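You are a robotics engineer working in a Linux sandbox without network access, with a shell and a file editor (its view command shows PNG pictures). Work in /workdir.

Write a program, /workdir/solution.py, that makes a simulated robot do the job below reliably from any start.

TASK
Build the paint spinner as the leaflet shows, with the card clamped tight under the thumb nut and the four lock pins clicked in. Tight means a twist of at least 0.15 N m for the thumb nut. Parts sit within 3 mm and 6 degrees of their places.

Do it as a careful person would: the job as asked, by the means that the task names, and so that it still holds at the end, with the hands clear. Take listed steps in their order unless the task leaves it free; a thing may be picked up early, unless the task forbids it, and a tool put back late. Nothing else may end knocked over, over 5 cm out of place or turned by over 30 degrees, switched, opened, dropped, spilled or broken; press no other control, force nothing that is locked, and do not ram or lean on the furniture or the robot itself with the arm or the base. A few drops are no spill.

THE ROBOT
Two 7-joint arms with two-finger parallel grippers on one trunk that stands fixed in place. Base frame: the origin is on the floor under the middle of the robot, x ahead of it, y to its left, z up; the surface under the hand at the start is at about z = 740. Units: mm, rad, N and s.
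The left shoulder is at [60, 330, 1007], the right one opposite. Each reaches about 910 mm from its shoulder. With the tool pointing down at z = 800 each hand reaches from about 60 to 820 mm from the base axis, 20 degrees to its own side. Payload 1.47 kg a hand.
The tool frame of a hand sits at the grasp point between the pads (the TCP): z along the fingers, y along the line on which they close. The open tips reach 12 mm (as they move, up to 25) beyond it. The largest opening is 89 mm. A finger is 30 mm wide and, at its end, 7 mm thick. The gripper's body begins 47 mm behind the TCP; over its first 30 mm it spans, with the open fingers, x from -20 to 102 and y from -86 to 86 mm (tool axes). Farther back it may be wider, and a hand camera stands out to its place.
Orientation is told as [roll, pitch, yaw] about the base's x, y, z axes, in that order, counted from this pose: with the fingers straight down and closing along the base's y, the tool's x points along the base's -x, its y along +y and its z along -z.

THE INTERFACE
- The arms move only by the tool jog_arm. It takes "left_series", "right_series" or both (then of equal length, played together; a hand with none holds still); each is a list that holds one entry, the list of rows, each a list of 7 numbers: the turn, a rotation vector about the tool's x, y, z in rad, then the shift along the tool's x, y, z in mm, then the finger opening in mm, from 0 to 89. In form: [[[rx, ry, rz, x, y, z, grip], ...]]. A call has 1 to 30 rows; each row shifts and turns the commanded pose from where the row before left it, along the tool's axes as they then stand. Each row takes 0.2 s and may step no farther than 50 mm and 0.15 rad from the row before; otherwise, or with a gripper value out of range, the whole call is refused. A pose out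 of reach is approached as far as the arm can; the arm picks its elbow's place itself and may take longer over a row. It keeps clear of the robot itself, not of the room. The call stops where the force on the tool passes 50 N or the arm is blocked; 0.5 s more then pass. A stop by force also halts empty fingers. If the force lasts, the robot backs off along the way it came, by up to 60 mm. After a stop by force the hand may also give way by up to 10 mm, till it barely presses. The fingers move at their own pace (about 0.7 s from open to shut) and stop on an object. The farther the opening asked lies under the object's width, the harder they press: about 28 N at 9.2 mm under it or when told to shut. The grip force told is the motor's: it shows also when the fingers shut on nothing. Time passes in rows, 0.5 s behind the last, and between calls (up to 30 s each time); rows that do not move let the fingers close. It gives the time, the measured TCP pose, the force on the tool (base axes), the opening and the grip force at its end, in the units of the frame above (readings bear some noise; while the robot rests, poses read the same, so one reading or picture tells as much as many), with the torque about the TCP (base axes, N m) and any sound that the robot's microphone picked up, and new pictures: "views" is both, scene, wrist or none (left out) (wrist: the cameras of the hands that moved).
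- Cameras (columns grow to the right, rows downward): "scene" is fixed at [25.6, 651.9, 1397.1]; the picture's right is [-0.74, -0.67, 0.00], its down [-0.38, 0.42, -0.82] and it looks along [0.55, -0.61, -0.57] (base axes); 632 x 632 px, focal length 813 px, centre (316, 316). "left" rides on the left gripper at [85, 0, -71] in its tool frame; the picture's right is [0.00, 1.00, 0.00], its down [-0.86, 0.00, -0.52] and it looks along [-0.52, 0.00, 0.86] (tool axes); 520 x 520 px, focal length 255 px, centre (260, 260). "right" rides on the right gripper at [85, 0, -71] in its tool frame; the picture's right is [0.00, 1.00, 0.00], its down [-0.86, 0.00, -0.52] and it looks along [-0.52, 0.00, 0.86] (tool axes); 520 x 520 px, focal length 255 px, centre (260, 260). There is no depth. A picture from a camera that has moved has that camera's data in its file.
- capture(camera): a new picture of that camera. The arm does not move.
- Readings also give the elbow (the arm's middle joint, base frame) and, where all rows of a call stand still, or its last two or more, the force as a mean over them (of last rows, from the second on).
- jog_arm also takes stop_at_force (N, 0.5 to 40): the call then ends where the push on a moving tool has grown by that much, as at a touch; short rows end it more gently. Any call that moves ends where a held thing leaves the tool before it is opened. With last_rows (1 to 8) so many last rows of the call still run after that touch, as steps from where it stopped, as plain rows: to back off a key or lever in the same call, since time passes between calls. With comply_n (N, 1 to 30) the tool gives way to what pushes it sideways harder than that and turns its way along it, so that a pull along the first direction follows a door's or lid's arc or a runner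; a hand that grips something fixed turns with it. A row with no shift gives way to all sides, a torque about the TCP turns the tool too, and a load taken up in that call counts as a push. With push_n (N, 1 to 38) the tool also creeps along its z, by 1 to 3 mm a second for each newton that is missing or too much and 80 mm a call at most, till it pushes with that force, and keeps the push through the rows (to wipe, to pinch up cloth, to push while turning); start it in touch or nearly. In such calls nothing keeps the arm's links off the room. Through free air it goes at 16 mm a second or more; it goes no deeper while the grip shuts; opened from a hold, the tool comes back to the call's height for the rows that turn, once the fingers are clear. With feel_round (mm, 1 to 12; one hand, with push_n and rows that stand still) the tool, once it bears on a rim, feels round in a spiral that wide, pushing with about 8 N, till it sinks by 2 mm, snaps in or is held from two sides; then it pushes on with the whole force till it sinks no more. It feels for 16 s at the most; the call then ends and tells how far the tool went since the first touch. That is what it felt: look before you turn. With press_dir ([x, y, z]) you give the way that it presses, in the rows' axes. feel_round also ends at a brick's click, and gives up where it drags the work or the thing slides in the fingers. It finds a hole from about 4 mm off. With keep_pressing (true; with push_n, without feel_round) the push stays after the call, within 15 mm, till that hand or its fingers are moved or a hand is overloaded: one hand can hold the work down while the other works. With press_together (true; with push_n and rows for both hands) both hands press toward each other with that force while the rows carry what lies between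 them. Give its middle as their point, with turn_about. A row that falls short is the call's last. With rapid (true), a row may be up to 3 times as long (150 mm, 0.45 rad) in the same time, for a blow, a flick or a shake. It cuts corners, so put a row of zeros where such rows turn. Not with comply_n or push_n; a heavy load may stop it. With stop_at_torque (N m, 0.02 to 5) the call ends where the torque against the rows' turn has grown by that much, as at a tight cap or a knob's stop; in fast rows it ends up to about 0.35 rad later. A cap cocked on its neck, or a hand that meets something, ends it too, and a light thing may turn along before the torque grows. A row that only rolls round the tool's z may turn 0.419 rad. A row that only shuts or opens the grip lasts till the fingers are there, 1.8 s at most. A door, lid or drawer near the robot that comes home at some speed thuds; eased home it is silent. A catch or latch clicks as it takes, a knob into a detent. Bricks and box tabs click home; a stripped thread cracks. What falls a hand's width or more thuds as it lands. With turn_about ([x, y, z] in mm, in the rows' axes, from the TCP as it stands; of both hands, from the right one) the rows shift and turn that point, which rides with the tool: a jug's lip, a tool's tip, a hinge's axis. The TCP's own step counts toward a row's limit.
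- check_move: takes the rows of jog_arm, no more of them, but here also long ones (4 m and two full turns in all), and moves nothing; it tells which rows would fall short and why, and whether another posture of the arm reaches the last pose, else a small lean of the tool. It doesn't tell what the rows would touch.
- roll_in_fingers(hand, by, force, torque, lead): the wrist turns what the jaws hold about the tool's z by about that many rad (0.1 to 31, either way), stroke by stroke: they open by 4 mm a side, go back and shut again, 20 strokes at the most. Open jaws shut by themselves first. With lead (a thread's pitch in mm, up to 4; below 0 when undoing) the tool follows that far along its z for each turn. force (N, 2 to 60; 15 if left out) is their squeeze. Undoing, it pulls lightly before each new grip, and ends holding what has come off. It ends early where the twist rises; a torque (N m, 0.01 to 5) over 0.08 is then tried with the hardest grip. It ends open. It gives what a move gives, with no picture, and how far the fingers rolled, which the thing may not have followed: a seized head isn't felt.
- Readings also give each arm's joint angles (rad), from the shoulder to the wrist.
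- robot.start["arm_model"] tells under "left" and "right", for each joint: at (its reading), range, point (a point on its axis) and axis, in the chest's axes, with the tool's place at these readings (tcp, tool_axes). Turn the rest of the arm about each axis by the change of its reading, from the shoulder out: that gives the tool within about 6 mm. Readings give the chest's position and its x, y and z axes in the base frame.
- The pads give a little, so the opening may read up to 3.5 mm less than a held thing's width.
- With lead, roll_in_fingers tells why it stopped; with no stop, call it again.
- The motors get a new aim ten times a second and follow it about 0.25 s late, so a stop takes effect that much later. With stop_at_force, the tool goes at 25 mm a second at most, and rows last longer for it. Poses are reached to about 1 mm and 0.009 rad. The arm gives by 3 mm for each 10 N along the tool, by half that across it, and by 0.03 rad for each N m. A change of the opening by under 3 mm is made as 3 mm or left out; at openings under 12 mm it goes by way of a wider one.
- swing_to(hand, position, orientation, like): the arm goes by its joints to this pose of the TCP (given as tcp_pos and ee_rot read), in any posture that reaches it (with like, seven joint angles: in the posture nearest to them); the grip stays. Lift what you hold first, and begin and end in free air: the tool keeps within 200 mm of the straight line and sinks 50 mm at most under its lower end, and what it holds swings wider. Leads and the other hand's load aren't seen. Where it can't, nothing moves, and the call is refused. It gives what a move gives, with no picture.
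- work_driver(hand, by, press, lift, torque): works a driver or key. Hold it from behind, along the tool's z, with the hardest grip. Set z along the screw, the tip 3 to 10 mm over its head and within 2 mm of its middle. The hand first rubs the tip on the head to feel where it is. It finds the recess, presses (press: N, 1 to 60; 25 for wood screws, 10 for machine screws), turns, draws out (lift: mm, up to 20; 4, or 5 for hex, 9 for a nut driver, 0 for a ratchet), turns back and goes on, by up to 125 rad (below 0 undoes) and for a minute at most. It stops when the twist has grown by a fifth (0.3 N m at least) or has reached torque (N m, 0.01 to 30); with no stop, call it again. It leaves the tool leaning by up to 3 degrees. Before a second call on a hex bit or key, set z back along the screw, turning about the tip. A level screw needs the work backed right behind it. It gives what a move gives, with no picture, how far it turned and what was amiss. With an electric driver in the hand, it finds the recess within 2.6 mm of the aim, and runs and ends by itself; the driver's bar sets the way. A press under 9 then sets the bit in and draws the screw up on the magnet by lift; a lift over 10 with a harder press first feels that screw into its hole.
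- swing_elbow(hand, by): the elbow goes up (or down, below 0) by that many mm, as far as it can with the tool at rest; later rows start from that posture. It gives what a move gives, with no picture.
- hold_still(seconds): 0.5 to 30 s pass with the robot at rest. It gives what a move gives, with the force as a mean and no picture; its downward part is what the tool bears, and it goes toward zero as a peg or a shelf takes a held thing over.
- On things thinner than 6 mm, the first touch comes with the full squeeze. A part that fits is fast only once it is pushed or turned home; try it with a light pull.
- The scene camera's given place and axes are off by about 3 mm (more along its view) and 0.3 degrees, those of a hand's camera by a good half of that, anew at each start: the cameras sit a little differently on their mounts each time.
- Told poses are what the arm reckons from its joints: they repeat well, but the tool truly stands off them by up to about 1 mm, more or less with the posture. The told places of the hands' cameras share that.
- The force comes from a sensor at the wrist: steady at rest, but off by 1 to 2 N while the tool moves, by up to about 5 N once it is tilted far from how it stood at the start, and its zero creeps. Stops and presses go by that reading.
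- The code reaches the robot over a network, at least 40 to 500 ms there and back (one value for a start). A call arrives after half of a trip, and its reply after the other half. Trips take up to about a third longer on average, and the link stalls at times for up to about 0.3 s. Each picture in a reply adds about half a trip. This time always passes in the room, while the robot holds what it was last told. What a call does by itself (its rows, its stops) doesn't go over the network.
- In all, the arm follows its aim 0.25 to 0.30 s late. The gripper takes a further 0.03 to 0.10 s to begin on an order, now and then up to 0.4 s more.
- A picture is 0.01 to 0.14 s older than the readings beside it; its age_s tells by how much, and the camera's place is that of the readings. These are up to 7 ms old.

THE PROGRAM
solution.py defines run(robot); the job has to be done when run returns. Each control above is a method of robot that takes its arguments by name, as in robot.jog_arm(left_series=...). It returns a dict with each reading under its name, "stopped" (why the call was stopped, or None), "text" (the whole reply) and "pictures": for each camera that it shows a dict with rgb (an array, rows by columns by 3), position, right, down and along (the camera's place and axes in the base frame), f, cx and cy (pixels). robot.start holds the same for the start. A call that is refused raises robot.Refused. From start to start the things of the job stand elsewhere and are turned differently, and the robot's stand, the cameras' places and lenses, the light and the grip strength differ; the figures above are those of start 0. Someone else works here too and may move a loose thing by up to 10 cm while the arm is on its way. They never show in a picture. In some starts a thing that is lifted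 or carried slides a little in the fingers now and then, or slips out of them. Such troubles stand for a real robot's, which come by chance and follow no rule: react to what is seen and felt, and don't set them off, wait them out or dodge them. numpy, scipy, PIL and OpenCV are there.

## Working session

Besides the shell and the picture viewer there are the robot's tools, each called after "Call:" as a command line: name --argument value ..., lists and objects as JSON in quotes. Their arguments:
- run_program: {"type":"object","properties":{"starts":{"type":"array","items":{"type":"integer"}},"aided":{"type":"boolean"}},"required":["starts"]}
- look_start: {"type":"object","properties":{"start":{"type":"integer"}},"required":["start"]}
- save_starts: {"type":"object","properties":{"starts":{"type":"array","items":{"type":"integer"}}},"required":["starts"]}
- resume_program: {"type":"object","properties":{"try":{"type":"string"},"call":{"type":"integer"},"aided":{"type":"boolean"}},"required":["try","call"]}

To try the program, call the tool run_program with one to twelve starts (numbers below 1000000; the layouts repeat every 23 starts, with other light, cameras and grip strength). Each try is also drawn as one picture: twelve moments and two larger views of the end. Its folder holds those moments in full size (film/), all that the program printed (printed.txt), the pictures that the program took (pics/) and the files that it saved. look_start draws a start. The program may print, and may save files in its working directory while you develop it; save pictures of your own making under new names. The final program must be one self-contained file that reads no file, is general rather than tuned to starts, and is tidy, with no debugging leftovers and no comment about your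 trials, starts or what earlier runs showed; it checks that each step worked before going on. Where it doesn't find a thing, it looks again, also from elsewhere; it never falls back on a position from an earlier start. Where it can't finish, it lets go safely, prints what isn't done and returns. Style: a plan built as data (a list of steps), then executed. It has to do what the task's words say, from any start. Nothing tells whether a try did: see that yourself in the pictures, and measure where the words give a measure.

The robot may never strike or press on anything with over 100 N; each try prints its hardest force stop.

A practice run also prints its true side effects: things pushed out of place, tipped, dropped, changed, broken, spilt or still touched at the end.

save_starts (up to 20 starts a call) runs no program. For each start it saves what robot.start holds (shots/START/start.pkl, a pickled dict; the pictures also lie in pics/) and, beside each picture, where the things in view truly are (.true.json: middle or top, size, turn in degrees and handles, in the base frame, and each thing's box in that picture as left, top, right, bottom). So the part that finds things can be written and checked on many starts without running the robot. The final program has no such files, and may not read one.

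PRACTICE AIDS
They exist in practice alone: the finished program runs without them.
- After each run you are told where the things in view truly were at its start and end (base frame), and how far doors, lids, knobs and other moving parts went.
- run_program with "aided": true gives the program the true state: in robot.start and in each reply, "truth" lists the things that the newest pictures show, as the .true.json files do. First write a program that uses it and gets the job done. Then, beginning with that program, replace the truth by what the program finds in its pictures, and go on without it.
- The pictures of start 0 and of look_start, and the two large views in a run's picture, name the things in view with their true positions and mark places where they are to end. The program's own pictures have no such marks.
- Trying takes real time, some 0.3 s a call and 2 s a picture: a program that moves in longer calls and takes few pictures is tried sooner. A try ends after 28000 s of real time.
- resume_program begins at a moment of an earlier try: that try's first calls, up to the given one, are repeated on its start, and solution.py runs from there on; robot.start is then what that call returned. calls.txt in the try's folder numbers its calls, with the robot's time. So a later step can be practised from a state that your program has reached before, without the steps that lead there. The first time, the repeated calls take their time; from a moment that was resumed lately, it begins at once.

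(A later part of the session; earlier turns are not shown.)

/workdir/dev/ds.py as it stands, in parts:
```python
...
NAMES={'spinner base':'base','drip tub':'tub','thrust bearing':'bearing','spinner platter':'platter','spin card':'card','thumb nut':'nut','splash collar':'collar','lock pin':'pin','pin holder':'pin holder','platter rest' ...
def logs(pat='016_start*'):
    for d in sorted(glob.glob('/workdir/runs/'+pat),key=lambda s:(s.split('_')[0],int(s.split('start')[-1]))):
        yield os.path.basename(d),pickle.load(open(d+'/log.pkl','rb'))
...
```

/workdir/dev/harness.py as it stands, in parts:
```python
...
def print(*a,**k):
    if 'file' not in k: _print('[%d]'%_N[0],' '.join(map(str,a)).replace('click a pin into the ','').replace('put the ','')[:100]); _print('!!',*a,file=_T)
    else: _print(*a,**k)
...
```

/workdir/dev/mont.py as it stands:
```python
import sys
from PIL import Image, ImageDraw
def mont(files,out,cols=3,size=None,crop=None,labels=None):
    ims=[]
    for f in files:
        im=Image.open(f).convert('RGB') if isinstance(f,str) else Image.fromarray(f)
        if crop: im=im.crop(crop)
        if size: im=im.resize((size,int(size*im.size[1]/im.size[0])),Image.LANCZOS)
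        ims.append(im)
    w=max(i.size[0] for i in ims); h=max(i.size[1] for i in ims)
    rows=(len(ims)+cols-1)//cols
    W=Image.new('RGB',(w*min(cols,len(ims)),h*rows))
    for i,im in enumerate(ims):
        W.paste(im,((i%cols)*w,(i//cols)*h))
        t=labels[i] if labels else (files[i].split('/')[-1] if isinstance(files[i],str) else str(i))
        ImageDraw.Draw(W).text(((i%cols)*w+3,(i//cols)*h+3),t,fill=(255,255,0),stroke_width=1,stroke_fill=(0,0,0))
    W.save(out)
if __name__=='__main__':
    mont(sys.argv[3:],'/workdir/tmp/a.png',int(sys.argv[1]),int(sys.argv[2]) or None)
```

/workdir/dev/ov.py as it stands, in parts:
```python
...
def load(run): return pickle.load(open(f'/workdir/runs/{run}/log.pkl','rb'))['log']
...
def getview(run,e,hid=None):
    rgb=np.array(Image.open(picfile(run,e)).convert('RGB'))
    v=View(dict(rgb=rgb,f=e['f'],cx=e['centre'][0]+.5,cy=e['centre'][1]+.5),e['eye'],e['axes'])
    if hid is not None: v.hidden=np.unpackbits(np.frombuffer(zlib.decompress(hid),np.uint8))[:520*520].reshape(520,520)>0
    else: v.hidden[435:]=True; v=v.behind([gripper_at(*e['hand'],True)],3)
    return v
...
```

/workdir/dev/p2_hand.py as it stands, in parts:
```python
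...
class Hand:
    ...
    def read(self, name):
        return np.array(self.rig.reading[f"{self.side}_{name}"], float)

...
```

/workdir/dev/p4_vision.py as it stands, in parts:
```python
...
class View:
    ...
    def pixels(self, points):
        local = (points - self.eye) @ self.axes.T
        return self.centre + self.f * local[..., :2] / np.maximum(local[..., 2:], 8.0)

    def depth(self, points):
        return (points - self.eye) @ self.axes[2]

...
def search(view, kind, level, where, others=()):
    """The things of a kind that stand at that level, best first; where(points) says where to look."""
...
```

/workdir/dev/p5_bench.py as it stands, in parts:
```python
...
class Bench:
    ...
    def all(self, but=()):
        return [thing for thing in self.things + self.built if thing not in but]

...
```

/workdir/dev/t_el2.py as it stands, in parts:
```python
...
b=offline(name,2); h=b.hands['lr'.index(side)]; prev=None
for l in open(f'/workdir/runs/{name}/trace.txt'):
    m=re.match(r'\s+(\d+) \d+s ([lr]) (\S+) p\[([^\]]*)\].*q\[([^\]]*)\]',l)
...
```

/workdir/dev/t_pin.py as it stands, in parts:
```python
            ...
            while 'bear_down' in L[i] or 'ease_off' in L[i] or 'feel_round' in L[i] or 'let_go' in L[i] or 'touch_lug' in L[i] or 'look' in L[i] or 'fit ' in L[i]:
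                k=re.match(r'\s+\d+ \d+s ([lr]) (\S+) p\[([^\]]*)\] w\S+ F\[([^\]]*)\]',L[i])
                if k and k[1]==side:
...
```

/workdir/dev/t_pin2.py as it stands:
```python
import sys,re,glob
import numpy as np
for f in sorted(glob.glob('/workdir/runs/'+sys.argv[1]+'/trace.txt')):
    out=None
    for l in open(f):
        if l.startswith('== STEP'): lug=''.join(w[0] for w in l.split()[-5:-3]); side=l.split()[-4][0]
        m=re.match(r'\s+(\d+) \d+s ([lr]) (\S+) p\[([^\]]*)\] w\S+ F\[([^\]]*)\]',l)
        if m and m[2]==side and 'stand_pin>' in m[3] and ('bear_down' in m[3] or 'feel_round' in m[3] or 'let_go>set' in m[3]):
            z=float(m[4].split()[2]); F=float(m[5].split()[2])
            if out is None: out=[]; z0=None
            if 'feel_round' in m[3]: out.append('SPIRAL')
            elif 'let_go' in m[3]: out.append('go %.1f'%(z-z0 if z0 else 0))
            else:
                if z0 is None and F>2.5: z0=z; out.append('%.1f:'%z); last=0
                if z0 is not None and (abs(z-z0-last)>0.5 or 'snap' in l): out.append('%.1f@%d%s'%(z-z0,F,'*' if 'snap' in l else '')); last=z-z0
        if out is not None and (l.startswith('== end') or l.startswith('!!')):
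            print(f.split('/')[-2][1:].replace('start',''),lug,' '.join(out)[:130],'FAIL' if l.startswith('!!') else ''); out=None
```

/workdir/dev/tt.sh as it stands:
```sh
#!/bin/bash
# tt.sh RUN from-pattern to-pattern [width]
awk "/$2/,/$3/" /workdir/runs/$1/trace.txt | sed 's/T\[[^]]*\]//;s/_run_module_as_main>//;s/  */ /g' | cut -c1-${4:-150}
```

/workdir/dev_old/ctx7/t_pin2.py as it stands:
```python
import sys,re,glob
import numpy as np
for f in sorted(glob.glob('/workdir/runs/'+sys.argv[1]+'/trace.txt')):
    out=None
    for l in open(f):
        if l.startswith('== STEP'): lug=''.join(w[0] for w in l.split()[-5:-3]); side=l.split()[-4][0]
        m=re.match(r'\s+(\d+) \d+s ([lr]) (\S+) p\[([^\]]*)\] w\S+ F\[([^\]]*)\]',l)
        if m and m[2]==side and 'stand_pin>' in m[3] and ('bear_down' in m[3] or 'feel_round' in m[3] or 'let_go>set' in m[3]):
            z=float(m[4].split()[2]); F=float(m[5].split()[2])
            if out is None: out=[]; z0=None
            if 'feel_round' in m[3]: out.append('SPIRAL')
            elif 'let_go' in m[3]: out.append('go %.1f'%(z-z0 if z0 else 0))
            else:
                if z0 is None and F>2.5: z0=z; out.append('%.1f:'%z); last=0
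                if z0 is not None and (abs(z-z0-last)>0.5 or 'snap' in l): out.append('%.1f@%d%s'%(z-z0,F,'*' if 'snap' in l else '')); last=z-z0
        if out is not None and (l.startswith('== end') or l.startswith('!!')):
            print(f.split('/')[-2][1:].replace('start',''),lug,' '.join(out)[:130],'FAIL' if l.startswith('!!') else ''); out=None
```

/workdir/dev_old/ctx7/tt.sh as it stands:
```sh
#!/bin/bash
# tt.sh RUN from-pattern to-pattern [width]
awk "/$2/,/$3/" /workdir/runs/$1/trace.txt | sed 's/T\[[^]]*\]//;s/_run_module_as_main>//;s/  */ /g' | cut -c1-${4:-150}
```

Call:
run_program --starts '[40,42,45,31,24,32,33,37,38,27]' --aided true

```text
start 40: the program ran to its end; ended at 1575 s after 947 calls; force stops 0; side effects: none; picture: runs/038_start40/film.png
truly, at the start (base frame, mm): spinner base middle [716.0, 47.0, 768.0], turned -19.0 degrees; drip tub middle [730.0, 346.0, 755.0], turned -2.0 degrees; thrust bearing middle [609.0, 458.0, 745.0], turned 162.0 degrees; spinner platter middle [565.0, 337.0, 757.0], turned 81.0 degrees; spin card middle [551.0, -66.0, 759.0], turned -101.0 degrees; splash collar middle [834.0, -149.0, 759.0], turned -156.0 degrees; thumb nut middle [670.0, -190.0, 747.0], turned -177.0 degrees; lock pin middle [658.0, 162.0, 747.0], turned -175.0 degrees; lock pin middle [594.0, -229.0, 747.0], turned -23.0 degrees; lock pin middle [653.0, 241.0, 747.0], turned 94.0 degrees; lock pin middle [575.0, 207.0, 747.0], turned 42.0 degrees; platter rest middle [555.0, 275.0, 749.0], turned -90.0 degrees; pin holder middle [555.0, 100.0, 748.0], turned -90.0 degrees; card rest middle [551.0, -66.0, 749.0], turned -101.0 degrees
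truly, at the end (base frame, mm): spinner base middle [505.0, -210.0, 768.0], turned -89.0 degrees; drip tub middle [505.0, -210.0, 777.0], turned 1.0 degrees; spinner platter middle [505.0, -210.0, 801.0], turned 10.0 degrees; spin card middle [504.0, -210.0, 802.0], turned -162.0 degrees; splash collar middle [505.0, -210.0, 806.0], turned -89.0 degrees; thumb nut middle [505.0, -210.0, 810.0], turned 126.0 degrees; lock pin middle [561.0, -151.0, 797.0], turned -58.0 degrees; lock pin middle [449.0, -269.0, 797.0], turned -133.0 degrees; lock pin middle [563.0, -266.0, 797.0], turned 44.0 degrees; lock pin middle [446.0, -154.0, 797.0], turned 45.0 degrees; pin holder middle [555.0, 100.0, 748.0], turned -90.0 degrees; card rest middle [551.0, -67.0, 749.0], turned -100.0 degrees; platter rest middle [555.0, 275.0, 749.0], turned -90.0 degrees
[402] far left lug: the right hand was stopped: stopped in row 4 (right hand): the held thing left the too
[517] far left lug: the pin does not go in
[574] far left lug: the pin does not go in
[629] far left lug: the pin does not go in
[947] The paint spinner is built.
calls 947 time 1574.8

start 42: the program ran to its end; ended at 1392 s after 847 calls; force stops 0; side effects: none; picture: runs/038_start42/film.png
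truly, at the start (base frame, mm): spinner base middle [733.0, 91.0, 768.0], turned 103.0 degrees; drip tub middle [766.0, 319.0, 755.0], turned -54.0 degrees; thrust bearing middle [863.0, 130.0, 745.0], turned 129.0 degrees; spinner platter middle [571.0, 192.0, 758.0], turned 2.0 degrees; spin card middle [692.0, -110.0, 759.0], turned -93.0 degrees; splash collar middle [845.0, -158.0, 759.0], turned -103.0 degrees; thumb nut middle [582.0, -319.0, 747.0], turned 100.0 degrees; lock pin middle [557.0, 301.0, 747.0], turned 49.0 degrees; lock pin middle [593.0, -94.0, 747.0], turned -121.0 degrees; lock pin middle [701.0, -292.0, 747.0], turned -13.0 degrees; lock pin middle [550.0, -218.0, 747.0], turned 167.0 degrees; platter rest middle [605.0, 224.0, 749.0], turned -87.0 degrees; pin holder middle [605.0, 50.0, 748.0], turned -90.0 degrees; card rest middle [692.0, -110.0, 749.0], turned -93.0 degrees
truly, at the end (base frame, mm): spinner base middle [550.0, -79.0, 768.0], turned 90.0 degrees; drip tub middle [550.0, -79.0, 777.0], turned -89.0 degrees; spinner platter middle [551.0, -80.0, 801.0], turned -33.0 degrees; spin card middle [551.0, -79.0, 802.0], turned -84.0 degrees; splash collar middle [550.0, -80.0, 806.0], turned 1.0 degrees; thumb nut middle [551.0, -80.0, 810.0], turned 105.0 degrees; lock pin middle [608.0, -136.0, 797.0], turned 48.0 degrees; lock pin middle [607.0, -21.0, 797.0], turned -29.0 degrees; lock pin middle [492.0, -23.0, 797.0], turned 29.0 degrees; lock pin middle [494.0, -137.0, 797.0], turned -42.0 degrees; platter rest middle [605.0, 224.0, 749.0], turned -87.0 degrees; pin holder middle [605.0, 50.0, 748.0], turned -90.0 degrees; card rest middle [691.0, -113.0, 749.0], turned -95.0 degrees
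[632] far right lug: the pin does not go in
[846] The paint spinner is built.
calls 846 time 1391.6

start 45: the program ran to its end; ended at 1032 s after 652 calls; force stops 0; side effects: none; picture: runs/038_start45/film.png
truly, at the start (base frame, mm): spinner base middle [662.0, -3.0, 768.0], turned 97.0 degrees; drip tub middle [687.0, 225.0, 755.0], turned -2.0 degrees; thrust bearing middle [763.0, 351.0, 745.0], turned 63.0 degrees; spinner platter middle [500.0, 426.0, 757.0], turned -167.0 degrees; spin card middle [465.0, -90.0, 759.0], turned -89.0 degrees; splash collar middle [750.0, -204.0, 759.0], turned 61.0 degrees; thumb nut middle [569.0, -212.0, 747.0], turned -67.0 degrees; lock pin middle [789.0, 4.0, 747.0], turned -47.0 degrees; lock pin middle [430.0, 108.0, 747.0], turned -173.0 degrees; lock pin middle [429.0, -7.0, 747.0], turned -39.0 degrees; lock pin middle [496.0, -223.0, 747.0], turned 172.0 degrees; card rest middle [465.0, -90.0, 749.0], turned -89.0 degrees; platter rest middle [505.0, 225.0, 749.0], turned -90.0 degrees; pin holder middle [505.0, 50.0, 748.0], turned -90.0 degrees
truly, at the end (base frame, mm): spinner base middle [591.0, -1.0, 768.0], turned 89.0 degrees; drip tub middle [591.0, -1.0, 777.0], turned 1.0 degrees; spinner platter middle [591.0, -1.0, 801.0], turned 132.0 degrees; spin card middle [591.0, 0.0, 802.0], turned -89.0 degrees; splash collar middle [591.0, -1.0, 806.0], turned 91.0 degrees; thumb nut middle [591.0, -1.0, 810.0], turned -87.0 degrees; lock pin middle [535.0, -59.0, 797.0], turned -44.0 degrees; lock pin middle [649.0, -58.0, 797.0], turned 43.0 degrees; lock pin middle [533.0, 56.0, 797.0], turned 33.0 degrees; lock pin middle [648.0, 57.0, 797.0], turned -47.0 degrees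; card rest middle [464.0, -93.0, 749.0], turned -91.0 degrees; platter rest middle [505.0, 225.0, 749.0], turned -90.0 degrees; pin holder middle [505.0, 50.0, 748.0], turned -90.0 degrees
[310] splash collar on the tub: the collar is not where it was
[652] The paint spinner is built.
calls 652 time 1031.7

start 31: the program ran to its end; ended at 1079 s after 682 calls; force stops 0; side effects: none; picture: runs/038_start31/film.png
truly, at the start (base frame, mm): spinner base middle [660.0, 29.0, 768.0], turned -91.0 degrees; drip tub middle [704.0, 231.0, 755.0], turned 51.0 degrees; thrust bearing middle [628.0, 385.0, 745.0], turned 92.0 degrees; spinner platter middle [516.0, 354.0, 757.0], turned -172.0 degrees; spin card middle [523.0, -137.0, 759.0], turned -101.0 degrees; splash collar middle [793.0, -130.0, 759.0], turned -102.0 degrees; thumb nut middle [586.0, -309.0, 747.0], turned 122.0 degrees; lock pin middle [515.0, 163.0, 747.0], turned -26.0 degrees; lock pin middle [517.0, 28.0, 747.0], turned 88.0 degrees; lock pin middle [459.0, 45.0, 747.0], turned 78.0 degrees; lock pin middle [784.0, 69.0, 747.0], turned -32.0 degrees; platter rest middle [555.0, 225.0, 749.0], turned -90.0 degrees; card rest middle [523.0, -137.0, 749.0], turned -101.0 degrees; pin holder middle [555.0, 50.0, 748.0], turned -90.0 degrees
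truly, at the end (base frame, mm): spinner base middle [641.0, 1.0, 768.0], turned -91.0 degrees; drip tub middle [641.0, 2.0, 777.0], turned -1.0 degrees; spinner platter middle [641.0, 2.0, 801.0], turned 121.0 degrees; spin card middle [642.0, 2.0, 802.0], turned -130.0 degrees; splash collar middle [641.0, 2.0, 806.0], turned -91.0 degrees; thumb nut middle [641.0, 2.0, 810.0], turned 79.0 degrees; lock pin middle [585.0, 60.0, 797.0], turned 29.0 degrees; lock pin middle [699.0, 58.0, 797.0], turned 167.0 degrees; lock pin middle [697.0, -57.0, 797.0], turned 50.0 degrees; lock pin middle [582.0, -54.0, 797.0], turned -33.0 degrees; card rest middle [523.0, -140.0, 749.0], turned -99.0 degrees; platter rest middle [555.0, 225.0, 749.0], turned -90.0 degrees; pin holder middle [555.0, 50.0, 748.0], turned -90.0 degrees
[100] bearing on the spindle: the left hand was stopped: stopped in row 7 (left hand): the held thing left
[363] splash collar on the tub: the collar is not where it was
[682] The paint spinner is built.
calls 682 time 1079.0

start 24: the program ran to its end; ended at 281 s after 177 calls; force stops 0; side effects: spinner card is still touched; picture: runs/038_start24/film.png
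truly, at the start (base frame, mm): spinner base middle [663.0, -125.0, 768.0], turned -176.0 degrees; drip tub middle [706.0, 91.0, 755.0], turned 66.0 degrees; thrust bearing middle [562.0, -40.0, 745.0], turned -128.0 degrees; spinner platter middle [507.0, 226.0, 757.0], turned -31.0 degrees; spin card middle [511.0, -272.0, 759.0], turned -86.0 degrees; splash collar middle [726.0, -357.0, 759.0], turned -179.0 degrees; thumb nut middle [417.0, -256.0, 747.0], turned -31.0 degrees; lock pin middle [702.0, -28.0, 747.0], turned -72.0 degrees; lock pin middle [487.0, 9.0, 747.0], turned -47.0 degrees; lock pin middle [606.0, -473.0, 747.0], turned 133.0 degrees; lock pin middle [573.0, -414.0, 747.0], turned 152.0 degrees; card rest middle [511.0, -272.0, 749.0], turned -86.0 degrees; platter rest middle [505.0, 75.0, 749.0], turned -90.0 degrees; pin holder middle [505.0, -100.0, 748.0], turned -90.0 degrees
truly, at the end (base frame, mm): spinner base middle [590.0, -49.0, 768.0], turned -180.0 degrees; drip tub middle [590.0, -49.0, 777.0], turned 0.0 degrees; thrust bearing middle [590.0, -49.0, 779.0], turned -81.0 degrees; spinner platter middle [590.0, -50.0, 801.0], turned -46.0 degrees; spin card middle [514.0, -267.0, 828.0], turned -86.0 degrees; splash collar middle [726.0, -357.0, 759.0], turned -179.0 degrees; thumb nut middle [417.0, -256.0, 747.0], turned -31.0 degrees; lock pin middle [691.0, -502.0, 747.0], turned -180.0 degrees; lock pin middle [487.0, 9.0, 747.0], turned -47.0 degrees; lock pin middle [606.0, -473.0, 747.0], turned 133.0 degrees; lock pin middle [573.0, -414.0, 747.0], turned 152.0 degrees; card rest middle [511.0, -272.0, 749.0], turned -88.0 degrees; pin holder middle [505.0, -100.0, 748.0], turned -90.0 degrees; platter rest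 middle [505.0, 75.0, 749.0], turned -90.0 degrees
[177] card on the stud: the right hand has no free way
[177] card on the stud: the right hand has no free way
[177] card on the stud: the right hand has no free way
[177] card on the stud: the right hand has no free way
[177] card on the stud: the right hand has no free way
[177] the right hand has no free way
[177] the right hand has no free way
[177] Not done: card on the stud; thumb nut on the stud; tighten the thumb nut; splash collar on the tub; 
calls 177 time 280.7

start 32: the program ran to its end; ended at 539 s after 386 calls; force stops 0; side effects: none; picture: runs/038_start32/film.png
truly, at the start (base frame, mm): spinner base middle [630.0, -44.0, 768.0], turned -174.0 degrees; drip tub middle [657.0, 193.0, 755.0], turned -103.0 degrees; thrust bearing middle [492.0, 289.0, 745.0], turned -75.0 degrees; spinner platter middle [446.0, 102.0, 765.0], turned -90.0 degrees; spin card middle [438.0, -212.0, 759.0], turned -92.0 degrees; splash collar middle [548.0, -497.0, 759.0], turned -140.0 degrees; thumb nut middle [435.0, -327.0, 747.0], turned 133.0 degrees; lock pin middle [749.0, 31.0, 747.0], turned -62.0 degrees; lock pin middle [364.0, 207.0, 747.0], turned -67.0 degrees; lock pin middle [500.0, 177.0, 747.0], turned -171.0 degrees; lock pin middle [649.0, 74.0, 747.0], turned 63.0 degrees; card rest middle [438.0, -212.0, 749.0], turned -92.0 degrees; pin holder middle [455.0, -50.0, 748.0], turned -90.0 degrees
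truly, at the end (base frame, mm): spinner base middle [556.0, -9.0, 768.0], turned 180.0 degrees; drip tub middle [555.0, -9.0, 777.0], turned -89.0 degrees; thrust bearing middle [516.0, 187.0, 752.0], turned 0.0 degrees; spinner platter middle [610.0, 452.0, 757.0], turned -3.0 degrees; spin card middle [438.0, -212.0, 759.0], turned -92.0 degrees; splash collar middle [548.0, -497.0, 759.0], turned -140.0 degrees; thumb nut middle [435.0, -327.0, 747.0], turned 133.0 degrees; lock pin middle [749.0, 31.0, 747.0], turned -62.0 degrees; lock pin middle [364.0, 207.0, 747.0], turned -67.0 degrees; lock pin middle [500.0, 147.0, 747.0], turned -129.0 degrees; lock pin middle [649.0, 74.0, 747.0], turned 63.0 degrees; card rest middle [438.0, -212.0, 749.0], turned -92.0 degrees; platter rest middle [447.0, 102.0, 749.0], turned -90.0 degrees; pin holder middle [455.0, -50.0, 748.0], turned -90.0 degrees
[41] stand the base there: the right hand was stopped: stopped in row 7 (right hand): the held thing left
[103] bearing on the spindle: the left hand was stopped: stopped in row 8 (left hand): the held thing left
[127] bearing on the spindle: the left hand was stopped: stopped in row 11 (left hand): the held thing lef
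[213] bearing on the spindle: the bearing is not to be seen
[302] bearing on the spindle: the bearing is not to be seen
[383] bearing on the spindle: the left hand was stopped: stopped in row 9 (left hand): the held thing left
[386] Not done: bearing on the spindle; platter on the bearing; card on the stud; thumb nut on the stud; t
calls 386 time 538.6

start 33: the program ran to its end; ended at 337 s after 185 calls; force stops 0; side effects: none; picture: runs/038_start33/film.png
truly, at the start (base frame, mm): spinner base middle [610.0, -17.0, 768.0], turned -100.0 degrees; drip tub middle [656.0, 330.0, 755.0], turned -30.0 degrees; thrust bearing middle [603.0, 127.0, 745.0], turned 86.0 degrees; spinner platter middle [481.0, 371.0, 757.0], turned -114.0 degrees; spin card middle [574.0, -212.0, 759.0], turned -97.0 degrees; splash collar middle [751.0, -235.0, 759.0], turned -136.0 degrees; thumb nut middle [430.0, -66.0, 747.0], turned -47.0 degrees; lock pin middle [674.0, 108.0, 747.0], turned 7.0 degrees; lock pin middle [710.0, 72.0, 747.0], turned 26.0 degrees; lock pin middle [719.0, -95.0, 747.0], turned -141.0 degrees; lock pin middle [448.0, 26.0, 747.0], turned 124.0 degrees; platter rest middle [505.0, 175.0, 749.0], turned -90.0 degrees; card rest middle [574.0, -212.0, 749.0], turned -97.0 degrees; pin holder middle [505.0, 0.0, 748.0], turned -90.0 degrees
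truly, at the end (base frame, mm): spinner base middle [590.0, 1.0, 768.0], turned -90.0 degrees; drip tub middle [590.0, 1.0, 777.0], turned 1.0 degrees; spinner platter middle [590.0, 1.0, 801.0], turned -144.0 degrees; spin card middle [590.0, 2.0, 802.0], turned -97.0 degrees; splash collar middle [751.0, -235.0, 759.0], turned -136.0 degrees; thumb nut middle [430.0, -66.0, 747.0], turned -47.0 degrees; lock pin middle [674.0, 108.0, 747.0], turned 7.0 degrees; lock pin middle [708.0, 468.0, 747.0], turned -90.0 degrees; lock pin middle [719.0, -95.0, 747.0], turned -141.0 degrees; lock pin middle [448.0, 26.0, 747.0], turned 124.0 degrees; platter rest middle [505.0, 175.0, 749.0], turned -90.0 degrees; card rest middle [573.0, -215.0, 749.0], turned -95.0 degrees; pin holder middle [505.0, 0.0, 748.0], turned -90.0 degrees
[179] card on the stud: the card does not sit right
[179] card on the stud: no hand can get at it
[179] card on the stud: no hand can get at it
[179] card on the stud: no hand can get at it
[179] card on the stud: no hand can get at it
[185] Not done: card on the stud; thumb nut on the stud; tighten the thumb nut; splash collar on the tub; 
calls 185 time 336.9

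start 37: the program ran to its end; ended at 1252 s after 692 calls; force stops 0; side effects: none; picture: runs/038_start37/film.png
truly, at the start (base frame, mm): spinner base middle [710.0, 106.0, 768.0], turned -177.0 degrees; drip tub middle [837.0, 282.0, 755.0], turned 116.0 degrees; thrust bearing middle [497.0, 260.0, 745.0], turned 105.0 degrees; spinner platter middle [512.0, 195.0, 758.0], turned -37.0 degrees; spin card middle [514.0, -203.0, 759.0], turned -80.0 degrees; splash collar middle [737.0, -74.0, 759.0], turned -40.0 degrees; thumb nut middle [701.0, -299.0, 747.0], turned -68.0 degrees; lock pin middle [546.0, -110.0, 747.0], turned 157.0 degrees; lock pin middle [469.0, -90.0, 747.0], turned -110.0 degrees; lock pin middle [484.0, 22.0, 747.0], turned 101.0 degrees; lock pin middle [617.0, -254.0, 747.0], turned -155.0 degrees; platter rest middle [555.0, 175.0, 749.0], turned -90.0 degrees; pin holder middle [555.0, 0.0, 748.0], turned -90.0 degrees; card rest middle [514.0, -203.0, 749.0], turned -80.0 degrees
truly, at the end (base frame, mm): spinner base middle [639.0, 1.0, 768.0], turned 180.0 degrees; drip tub middle [639.0, 1.0, 777.0], turned 0.0 degrees; spinner platter middle [639.0, 1.0, 801.0], turned -57.0 degrees; spin card middle [639.0, 2.0, 802.0], turned -69.0 degrees; splash collar middle [639.0, 1.0, 806.0], turned 0.0 degrees; thumb nut middle [639.0, 1.0, 810.0], turned -61.0 degrees; lock pin middle [581.0, -56.0, 797.0], turned -28.0 degrees; lock pin middle [582.0, 59.0, 797.0], turned 31.0 degrees; lock pin middle [696.0, -57.0, 797.0], turned 45.0 degrees; lock pin middle [697.0, 58.0, 797.0], turned -48.0 degrees; card rest middle [513.0, -205.0, 749.0], turned -81.0 degrees; platter rest middle [555.0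, 175.0, 749.0], turned -90.0 degrees; pin holder middle [555.0, 0.0, 748.0], turned -90.0 degrees
[418] far left lug: the pin has not clicked in
[692] The paint spinner is built.
calls 692 time 1251.7

start 38: the program ran to its end; ended at 1020 s after 657 calls; force stops 0; side effects: none; picture: runs/038_start38/film.png
truly, at the start (base frame, mm): spinner base middle [717.0, 76.0, 768.0], turned -14.0 degrees; drip tub middle [721.0, 262.0, 755.0], turned 81.0 degrees; thrust bearing middle [525.0, 304.0, 745.0], turned 142.0 degrees; spinner platter middle [490.0, 220.0, 758.0], turned 96.0 degrees; spin card middle [516.0, -112.0, 759.0], turned -93.0 degrees; splash collar middle [669.0, -108.0, 759.0], turned 83.0 degrees; thumb nut middle [728.0, -307.0, 747.0], turned -109.0 degrees; lock pin middle [475.0, 344.0, 747.0], turned -142.0 degrees; lock pin middle [614.0, -251.0, 747.0], turned 72.0 degrees; lock pin middle [680.0, -222.0, 747.0], turned 40.0 degrees; lock pin middle [455.0, 47.0, 747.0], turned -28.0 degrees; platter rest middle [531.0, 196.0, 749.0], turned -80.0 degrees; card rest middle [516.0, -112.0, 749.0], turned -93.0 degrees; pin holder middle [505.0, 50.0, 748.0], turned -90.0 degrees
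truly, at the end (base frame, mm): spinner base middle [589.0, 70.0, 768.0], turned 0.0 degrees; drip tub middle [589.0, 70.0, 777.0], turned 89.0 degrees; spinner platter middle [589.0, 70.0, 801.0], turned 65.0 degrees; spin card middle [588.0, 69.0, 802.0], turned -120.0 degrees; splash collar middle [588.0, 70.0, 806.0], turned 89.0 degrees; thumb nut middle [589.0, 70.0, 810.0], turned -95.0 degrees; lock pin middle [645.0, 12.0, 797.0], turned 46.0 degrees; lock pin middle [646.0, 126.0, 797.0], turned -54.0 degrees; lock pin middle [532.0, 127.0, 797.0], turned 27.0 degrees; lock pin middle [531.0, 13.0, 797.0], turned -16.0 degrees; card rest middle [516.0, -114.0, 749.0], turned -92.0 degrees; platter rest middle [531.0, 196.0, 749.0], turned -80.0 degrees; pin holder middle [505.0, 50.0, 748.0], turned -90.0 degrees
[657] The paint spinner is built.
calls 657 time 1019.6

start 27: the program ran to its end; ended at 1130 s after 677 calls; force stops 0; side effects: none; picture: runs/038_start27/film.png
truly, at the start (base frame, mm): spinner base middle [732.0, -47.0, 768.0], turned 76.0 degrees; drip tub middle [734.0, 129.0, 755.0], turned -94.0 degrees; thrust bearing middle [729.0, 290.0, 745.0], turned 140.0 degrees; spinner platter middle [687.0, 325.0, 757.0], turned -81.0 degrees; spin card middle [494.0, -178.0, 759.0], turned -69.0 degrees; splash collar middle [742.0, -245.0, 759.0], turned 169.0 degrees; thumb nut middle [525.0, -341.0, 747.0], turned -138.0 degrees; lock pin middle [481.0, 254.0, 747.0], turned 41.0 degrees; lock pin middle [616.0, -3.0, 747.0], turned -146.0 degrees; lock pin middle [618.0, 148.0, 747.0], turned -31.0 degrees; lock pin middle [602.0, -299.0, 747.0], turned -40.0 degrees; card rest middle [494.0, -178.0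, 749.0], turned -69.0 degrees; pin holder middle [555.0, 0.0, 748.0], turned -90.0 degrees; platter rest middle [555.0, 175.0, 749.0], turned -90.0 degrees
truly, at the end (base frame, mm): spinner base middle [641.0, 0.0, 768.0], turned 91.0 degrees; drip tub middle [641.0, 0.0, 777.0], turned 1.0 degrees; spinner platter middle [641.0, 0.0, 801.0], turned -132.0 degrees; spin card middle [642.0, 1.0, 802.0], turned -57.0 degrees; splash collar middle [642.0, 0.0, 806.0], turned -179.0 degrees; thumb nut middle [641.0, 0.0, 810.0], turned -134.0 degrees; lock pin middle [700.0, -56.0, 797.0], turned 47.0 degrees; lock pin middle [698.0, 58.0, 797.0], turned -27.0 degrees; lock pin middle [585.0, -58.0, 797.0], turned -29.0 degrees; lock pin middle [583.0, 56.0, 797.0], turned 30.0 degrees; card rest middle [494.0, -178.0, 749.0], turned -69.0 degrees; platter rest middle [555.0, 175.0, 749.0], turned -90.0 degrees; pin holder middle [555.0, 0.0, 748.0], turned -90.0 degrees
[677] The paint spinner is built.
calls 677 time 1130.1
```

```bash
cd /workdir; python3 dev/t_pin2.py '038_*' | cut -c1-170; dev/tt.sh 038_start24 "STEP 6" "end 6" 150 | head -20; dev/tt.sh 038_start33 "STEP 6" "end 6" 170 | tail -22
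```

```text
38_27 fl 831.4: -1.1@5 -2.3@5 -3.0@9 -3.9@12 -4.8@16 -8.3@15* go -7.0 
38_27 fr 832.6: -0.6@5 -1.9@5 -2.8@10 -3.6@14 -4.2@16 -8.3@16* go -9.7 
38_27 nl 832.5: -0.6@4 -2.2@5 -3.5@10 -4.6@15 -7.8@12* go -8.0 
38_27 nr 833.1: -1.0@6 -2.1@6 -2.9@10 -3.7@14 -4.5@19 -8.3@16* go -9.4 
38_31 fl 833.5: -0.9@5 -1.6@7 -2.8@7 -3.6@12 -4.5@16 -9.0@16* go -11.0 
38_31 fr 833.4: -1.0@4 -2.5@5 -3.3@10 -4.0@13 -4.7@15 -8.8@13* go -10.2 
38_31 nl 832.9: -1.3@8 -2.4@10 -3.2@15 -4.3@20 -8.8@19* go -8.8 
38_31 nr 831.9: -1.3@8 -2.3@9 -3.0@12 -4.0@17 -8.4@15* go -10.4 
38_37 fl 833.1: -0.8@4 -2.4@6 -3.0@9 -3.8@12 -7.2@12* go -7.8 FAIL
38_37 fr 834.2: -1.0@6 -1.9@10 -3.4@11 -4.2@18 -5.3@23 -7.4@24 -9.1@25 go -10.5 
38_37 nl 833.3: -0.6@5 -1.4@6 -2.7@6 -3.6@12 -4.6@17 -8.6@15* go -8.6 
38_37 nr 832.8: -1.2@8 -2.8@9 -3.6@15 -4.6@20 -9.0@18* go -10.1 
38_38 fl 833.6: -2.7@9 -3.7@13 -4.3@16 -8.6@15* go -9.9 
38_38 fr 833.6: -0.6@5 -2.0@13 -3.8@14 -4.4@18 -5.0@23 go -4.5 
38_38 nl 834.2: -0.8@6 -2.7@8 -3.3@12 -4.3@19 -9.0@17* go -9.0 
38_38 nr 834.0: -0.6@4 -1.6@7 -2.9@8 -3.8@13 -4.8@17 -9.4@17* go -10.6 
38_40 fl 833.2: -0.7@12 SPIRAL SPIRAL SPIRAL -1.3@14 SPIRAL SPIRAL FAIL
38_40 fl 833.2: -0.9@8 SPIRAL SPIRAL SPIRAL SPIRAL SPIRAL FAIL
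38_40 fl 833.2: -0.8@4 -1.4@13 SPIRAL SPIRAL SPIRAL SPIRAL SPIRAL FAIL
38_40 fl 833.0: -0.7@4 -1.3@10 -3.4@11 -4.1@15 -4.8@18 -5.4@20 -9.2@18* go -10.9 
38_40 fr 833.2: -1.5@7 -2.7@7 -3.4@10 -4.5@16 -8.8@15* go -8.7 
38_40 nl 833.2: -1.0@5 -1.7@6 -3.1@7 -3.8@10 -4.9@13 -5.6@16 -9.4@14* go -10.3 
38_40 nr 832.2: -0.8@4 -1.6@6 -3.1@7 -3.9@11 -5.0@18 -9.1@14* go -9.0 
38_42 fl 833.0: SPIRAL -2.2@10 -4.3@12 -5.2@13 -8.3@12* go -7.9 
38_42 fr 834.3: SPIRAL SPIRAL -0.6@15 SPIRAL SPIRAL SPIRAL FAIL
38_42 fr 831.3: -1.0@8 -2.1@13 -5.5@13* go -5.7 
38_42 nl 833.8: -1.1@7 -2.7@8 -3.7@14 -4.4@18 -8.5@17* go -8.1 
38_42 nr 834.4: -1.0@5 -1.7@8 -3.3@9 -4.1@15 -5.0@20 -9.8@20* go -9.7 
38_45 fl 833.4: -2.0@9 -2.8@14 -3.5@18 -4.2@23 -5.6@23 -7.4@24 go -9.3 
38_45 fr 833.3: -0.9@5 -2.2@6 -3.2@11 -4.2@16 -8.3@16* go -8.8 
38_45 nl 835.3: -2.3@6 -3.7@7 -4.8@13 -5.7@17 -9.4@14* go -10.5 
38_45 nr 832.3: -1.3@4 -2.3@7 -4.7@10 -6.4@10* go -6.4 
== STEP 6 put the card on the stud (call 163)
 164 259s l park>travel>follow p[499.3 420.7 959.5] w21.2 F[-0.5 -0.7 0.4] q[-0.1 -0.1 -0.1 2.1 -0. 1.1 -0.2] 
 165 262s r inspect>travel>follow p[ 456.5 -271.5 857.7] w0.0 F[ 0.2 -0.1 0. ] q[-0.1 -0.1 0.2 2.5 0. 0.7 0.1] 
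 look #29 call 167 right q[-0.09 -0.06 0.24 2.45 0.02 0.75 0.13]
 fit measure card p[ 512.16 -272.63 758. ] moved [ 0.52 -0.89 0. ] turned 0.0 tilt 0.0 q0.91 err [ 1.2 -0.6 -0.4] tilt0
 fit measure card p[ 512.16 -272.63 758. ] moved [-0.09 0.38 0. ] turned 0.0 tilt 0.0 q0.91 err [ 1.2 -0.6 -0.4] tilt0
 168 266s r travel>swing_over>follow p[ 456.2 -271.6 950.2] w20.0 F[ 0.3 -0.1 -0.2] q[-0.1 -0.2 0.2 2.3 0.1 1. 0.1] 
 169 268s r travel>swing_over>swing p[ 474.3 -338.8 950.1] w20.0 F[-0.1 -0.2 0.4] q[-0.4 -0.2 -0. 2.5 1.2 1.1 -0.6] 
 170 270s r take_card>travel>follow p[ 474.9 -338.5 782.2] w20.0 F[ 0.2 -0.4 0.8] q[-0.5 0.3 0. 2.5 1.4 1. -1.1] 
 171 272s r place_card>take_card p[ 474.8 -338.1 770.8] w20.0 F[ 0. -0.4 0.7] q[-0.5 0.3 0. 2.5 1.4 1. -1.2] 
 look #30 call 173 right q[-0.45 0.35 0.04 2.46 1.44 0.97 -1.16]
 fit take_card card p[ 511.46 -272.47 758. ] moved [-0.7 0.15 0. ] turned 0.0 tilt 0.0 q0.85 err [ 0.5 -0.5 -0.4] tilt0
 174 276s r place_card>take_card p[ 485.7 -318.9 769.8] w20.0 F[-0.1 -0.3 0.5] q[-0.4 0.4 0.1 2.4 1.5 0.9 -1.2] 
 175 277s r place_card>take_card>set_grip p[ 486.1 -318.7 772.2] w9.5 F[-1.1 -0.3 5. ] q[-0.4 0.4 0.1 2.4 1.5 1. -1.2] 
 176 280s r place_card>take_card p[ 485.3 -319.2 798.5] w1.5 F[ 0. -0.4 0.6] q[-0.5 0.4 0. 2.4 1.5 1.2 -1.3] 
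 177 281s r place_card>take_card p[ 485.1 -318.4 838.2] w1.5 F[-0.2 -0.1 0.2] q[-0.6 0.4 0. 2.4 1.5 1.4 -1.3] 
!! put the card on the stud: the right hand has no free way
!! put the card on the stud: the right hand has no free way
!! put the card on the stud: the right hand has no free way
!! put the card on the stud: the right hand has no free way
 164 296s r place_card p[590.9 -61. 855.6] w1.6 F[-0.4 0. 0.3] q[-0.2 0.7 0.3 1.8 1.4 1.2 -0.9] 
 165 298s r place_card>settle p[590.3 -59.1 838.3] w1.6 F[-0.5 0.4 0.5] q[-0.2 0.8 0.3 1.8 1.4 1.2 -1. ] 
 look #30 call 167 left q[-0.06 0.41 0.39 1.88 0.38 0.78 -1.53]
 fit place_card card p[590.73 -0.39 829.22] moved [ 0.33 -0.3 1.83] turned 0.6 tilt 10.0 q0.85 err [ 0.7 -0.3 1.8] tilt10
 168 301s r place_card>settle p[590.9 -58.4 835.8] w1.6 F[-0.4 0. 0.7] q[-0.2 0.8 0.3 1.8 1.4 1.2 -1. ] 
 169 302s r place_card>settle p[590.8 -58.8 836.2] w1.6 F[-0.3 -0.2 0.2] q[-0.2 0.8 0.3 1.8 1.4 1.2 -1. ] 
 look #31 call 171 left q[-0.06 0.41 0.39 1.88 0.38 0.78 -1.53]
 fit place_card card p[591.27 -0.28 826.85] moved [ 0.12 -0.14 0.22] turned 0.1 tilt 10.2 q0.84 err [ 0.3 -0.2 2.4] tilt10
 172 305s r place_card>lower_in>settle p[590.7 -59. 831.6] w1.6 F[-0.3 0.1 0.3] q[-0.2 0.8 0.3 1.8 1.4 1.2 -1. ] 
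 173 309s r place_card>lower_in>shift p[590.3 -58.6 823.3] w1.6 F[-0.3 0.2 0.2] q[-0.2 0.8 0.3 1.8 1.4 1.2 -1. ] 
 174 311s r place_card>lower_in>shift p[590.5 -58.3 819.3] w1.6 F[-0.3 0.2 1.1] q[-0.2 0.8 0.3 1.8 1.4 1.2 -1. ] stopped in row 7 (right hand): F; 
 175 313s r place_card>let_go>set_grip p[590.6 -58.5 819.6] w12.8 F[-0.2 -0.3 1.5] q[-0.2 0.8 0.3 1.8 1.4 1.2 -1. ] 
 176 314s r place_card>let_go>shift p[590.2 -88.4 819.7] w12.8 F[-0.3 0. 0.5] q[-0.2 0.8 0.3 1.8 1.3 1.2 -1. ] 
 177 316s r place_card>shift p[ 590.3 -109.1 859.7] w12.8 F[-0.3 0. 0.5] q[-0.3 0.7 0.3 1.8 1.3 1.3 -0.9] 
 look #32 call 179 left q[-0.06 0.41 0.39 1.88 0.38 0.78 -1.53]
 fit confirm card p[590.59 1.85 803.27] moved [-0.19 2.23 2.47] turned 1.0 tilt 1.0 q0.74 err [ 0.6 -0.1 1.9] tilt0
!! put the card on the stud: the card does not sit right
!! put the card on the stud: no hand can get at it
!! put the card on the stud: no hand can get at it
!! put the card on the stud: no hand can get at it
!! put the card on the stud: no hand can get at it
== end 6 ok=False call 179 t=317 real 83
```

```bash
cd /workdir; cat > dev/t_edge.py <<'EOF'
import sys; sys.path.insert(0,'/workdir/dev')
from ov import *
run='038_start32'; ims=[];lab=[]
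for k,e in enumerate(load(run)):
    b=[t for t in e['truth'] or [] if t['name']=='thrust bearing']
    if b and k>14: print(k,e['call'],e['by'][0],b[0]['centre'],b[0]['tilt'],b[0]['yaw'],end=' | ')
    if b and b[0]['tilt']>60 and len(ims)<16:
        v=getview(run,e); c=np.array(b[0]['centre']); uv=v.pixels(c); r=int(25*v.f/v.depth(c))
        if uv.min()>r and uv.max()<430-r:
            x,y=uv.astype(int); ims.append(cv2.resize(v.rgb[y-r:y+r,x-r:x+r].astype(np.uint8),(180,180),interpolation=cv2.INTER_CUBIC)); lab.append(str(k))
mont(ims,'/workdir/tmp/a.png',8,labels=lab)
EOF
python3 dev/t_edge.py | cut -c1-1500; grep -n -B3 "!!" runs/038_start32/trace.txt | sed 's/T\[[^]]*\]//;s/q\[[^]]*\]//;s/  */ /g' | cut -c1-130 | head -30
```

```text
15 79 take [492.0, 289.0, 745.0] 0 -75.0 | 16 83 seat [492.0, 289.0, 745.0] 0 -75.0 | 17 87 carry_out [492.0, 289.0, 745.0] 0 -75.0 | 18 94 carry_out [492.0, 289.0, 745.0] 0 -75.0 | 19 97 take [492.0, 289.0, 745.0] 0 -75.0 | 20 101 take [492.0, 290.0, 745.0] 0 -77.0 | 21 106 find [516.0, 187.0, 752.0] 90 0.0 | 22 109 find [516.0, 187.0, 752.0] 90 0.0 | 23 113 find [516.0, 187.0, 752.0] 90 0.0 | 24 116 find [516.0, 187.0, 752.0] 90 0.0 | 25 120 take [516.0, 187.0, 752.0] 90 0.0 | 26 125 take [516.0, 187.0, 752.0] 90 0.0 | 27 130 find [516.0, 187.0, 752.0] 90 0.0 | 28 133 find [516.0, 187.0, 752.0] 90 0.0 | 29 137 find [516.0, 187.0, 752.0] 90 0.0 | 30 140 find [516.0, 187.0, 752.0] 90 0.0 | 31 144 take [516.0, 187.0, 752.0] 90 0.0 | 32 148 take [516.0, 187.0, 752.0] 90 0.0 | 33 152 put_aside [516.0, 187.0, 752.0] 90 0.0 | 34 159 find [516.0, 187.0, 752.0] 90 0.0 | 35 162 find [516.0, 187.0, 752.0] 90 0.0 | 36 168 find [516.0, 187.0, 752.0] 90 0.0 | 37 173 find [516.0, 187.0, 752.0] 90 0.0 | 38 176 find [516.0, 187.0, 752.0] 90 0.0 |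 39 180 find [516.0, 187.0, 752.0] 90 0.0 | 40 183 find [516.0, 187.0, 752.0] 90 0.0 | 41 189 find [516.0, 187.0, 752.0] 90 0.0 | 42 194 find [516.0, 187.0, 752.0] 90 0.0 | 43 197 find [516.0, 187.0, 752.0] 90 0.0 | 44 201 take [516.0, 187.0, 752.0] 90 0.0 | 45 205 take [516.0, 187.0, 752.0] 90 0.0 | 46 209 put_aside [516.0, 187.0, 752.0] 90 0.0 | 47 216 find [516.0, 187.0, 752.0] 90 0.0 | 48 219 find [516.0, 187.0, 752.0] 90 0.0 | 49 223 find [516.
52- fit note_load base p[629.94 -43.77 740. ] moved [-0.66 -0.35 0. ] turned 0.0 tilt 0.0 q0.86 err [-0.1 -0.8 0. ] tilt0
53- 40 55s r place_base>take>shift p[630.3 -44. 812.1] w36.0 F[ 0. -0.2 -6.8] 
54- 41 57s r set_down>travel>follow p[555.4 -8.7 820.8] w0.0 F[ 0. -0.2 0.2] stopped in row 7 (right hand): the held thing left th
55:!! stand the base there: the right hand was stopped: stopped in row 7 (right hand): the held thing left the tool; the commanded
--
134- fit note_load bearing p[491.7 289.25 740. ] moved [-0.17 -0.05 -0. ] turned 0.0 tilt 0.0 q0.94 err [-0.3 -0.8 -0. ] tilt0
135- 102 148s l take_for>take>shift p[491.3 289.5 788.7] w23.7 F[-0.1 0. 0.1] 
136- 103 151s l seat>travel>follow p[525.3 129.7 834.9] w0.0 F[-0.2 -0.1 0.5] stopped in row 8 (left hand): the held thing left th
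137:!! put the bearing on the spindle: the left hand was stopped: stopped in row 8 (left hand): the held thing left the tool; the 
--
157- fit note_load platter p[446.55 102.3 748. ] moved [0.01 0.34 0. ] turned 0.0 tilt 0.0 q0.96 err [-0.5 -0.7 0. ] tilt0
158- 126 184s l set_aside>take>shift p[445.8 101.4 814.8] w11.6 F[-0.4 0.1 -0.5] 
159- 127 188s l set_down>travel>follow p[467.1 280.1 815. ] w0.0 F[-0.3 0.1 -0.2] stopped in row 11 (left hand): the held thing le
160:!! put the bearing on the spindle: the left hand was stopped: stopped in row 11 (left hand): the held thing left the tool; the
--
243- 211 301s l put_aside>set_down>shift p[628.7 456.7 783.2] w11.6 F[-0.7 0. 0.3] stopped in row 8 (left hand): F; 
244- 212 302s l set_down>let_go>set_grip p[628.7 456.7 783.2] w21.1 F[-0.7 0. 0.5] 
245- 213 303s l set_down>let_go>shift p[627.8 456.1 823.1] w21.1 F[-0.7 0. 0.2] 
246:!! put the bearing on the spindle: the bearing is not to be seen
--
329- 300 420s l put_aside>set_down>shift p[629. 456.2 783.7] w11.6 F[ 0. -0.1 0.3] stopped in row 8 (left hand): F; 
330- 301 421s l set_down>let_go>set_grip p[628.9 456.2 783.7] w21.1 F[-0.5 -0.2 0.5] 
331- 302 423s l set_down>let_go>shift p[628.6 456. 823.3] w21.1 F[-0.6 -0.2 0.2] 
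332:!! put the bearing on the spindle: the bearing is not to be seen
--
404- fit note_load platter p[468.28 423.84 740. ] moved [-0.1 0.35 0. ] turned 0.0 tilt 0.0 q0.70 err [ 0.3 -0.2 0. ] tilt0
405- 382 527s l set_aside>take>shift p[467.9 423.4 806.1] w11.6 F[-0.2 0. -0.5] 
406- 383 530s l set_down>travel>follow p[628.7 456.6 813.1] w0.0 F[-0.4 0. 0.2] stopped in row 9 (left hand): the held thing left 
407:!! put the bearing on the spindle: the left hand was stopped: stopped in row 9 (left hand): the held thing left the tool; the 
--
```

View /workdir/tmp/a.png

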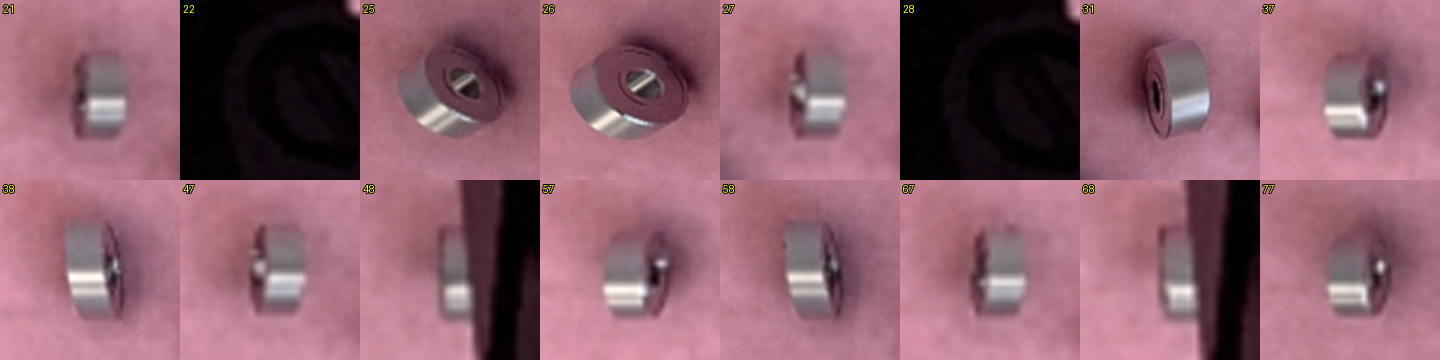

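```bash
cd /workdir; cat > dev/t_slip.py <<'EOF'
import sys,re; sys.path.insert(0,'/workdir/dev')
from ds import *
for name,d in logs(sys.argv[1]):
    L=open(f'/workdir/runs/{name}/trace.txt').read().split('\n'); kind=None
    for i,l in enumerate(L):
        m=re.search(r'fit note_load (.*?) p\[([^\]]*)\]',l)
        if m: kind,p0=m[1],np.array(m[2].split(),float)
        if l.startswith('== STEP'): step=int(l.split()[2])
        if l.startswith('!!') and ('held thing' in l or 'slipped' in l):
            c=int(next(x for x in L[i::-1] if re.match(r'\s+\d+ \d+s',x)).split()[0]); site=d['states'][2]['site']
            e=next((e for e in d['log'] if e['call']>c and any(NAMES.get(t['name'])==kind for t in e['truth'] or [])),None)
            prev=[t['centre'] for e0 in d['log'] if e0['call']<c for t in e0['truth'] or [] if NAMES.get(t['name'])==kind]
            T=[t for t in e['truth'] if NAMES.get(t['name'])==kind] if e else []
            T=[t for t in T if all(np.linalg.norm(np.subtract(t['centre'],q))>4 for q in prev)] or T
            print(name,step,kind,'from',np.round(p0[:2]-site[:2]),'to',[(np.round(np.subtract(t['centre'],[*site[:2],740])).tolist(),t['tilt']) for t in T[:1]])
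EOF
python3 dev/t_slip.py '0[23]*'  2>&1 | tail -30
```

```text
033_start9 12 pin from [-84. 211.] to [([-54.0, 142.0, 7.0], 90)]
033_start10 5 platter from [-109.  372.] to [([-106.0, 369.0, 17.0], 0)]
033_start10 5 platter from [-107.  369.] to [([-106.0, 369.0, 17.0], 0)]
033_start14 9 collar from [ -44. -441.] to [([-44.0, -440.0, 19.0], 0)]
033_start14 11 pin from [-156.   23.] to [([-122.0, 98.0, 7.0], 90)]
033_start15 3 tub from [130. 193.] to [([113.0, 131.0, 15.0], 0)]
033_start15 5 platter from [-99. 148.] to [([-102.0, 142.0, 18.0], 5)]
033_start15 12 pin from [  90. -291.] to [([-111.0, -124.0, 11.0], 180)]
036_start22 2 base from [73. -3.] to [([78.0, -1.0, 28.0], 0)]
038_start31 4 bearing from [-13. 383.] to [([3.0, 336.0, 5.0], 0)]
038_start32 2 base from [ 75. -34.] to [([48.0, -20.0, 28.0], 0)]
038_start32 4 bearing from [-63. 299.] to [([-39.0, 197.0, 12.0], 90)]
038_start32 4 platter from [-108.  112.] to [([-91.0, 264.0, 17.0], 0)]
038_start32 4 platter from [-87. 434.] to []
038_start40 10 pin from [ 172. -132.] to [([130.0, -152.0, 7.0], 90)]
```

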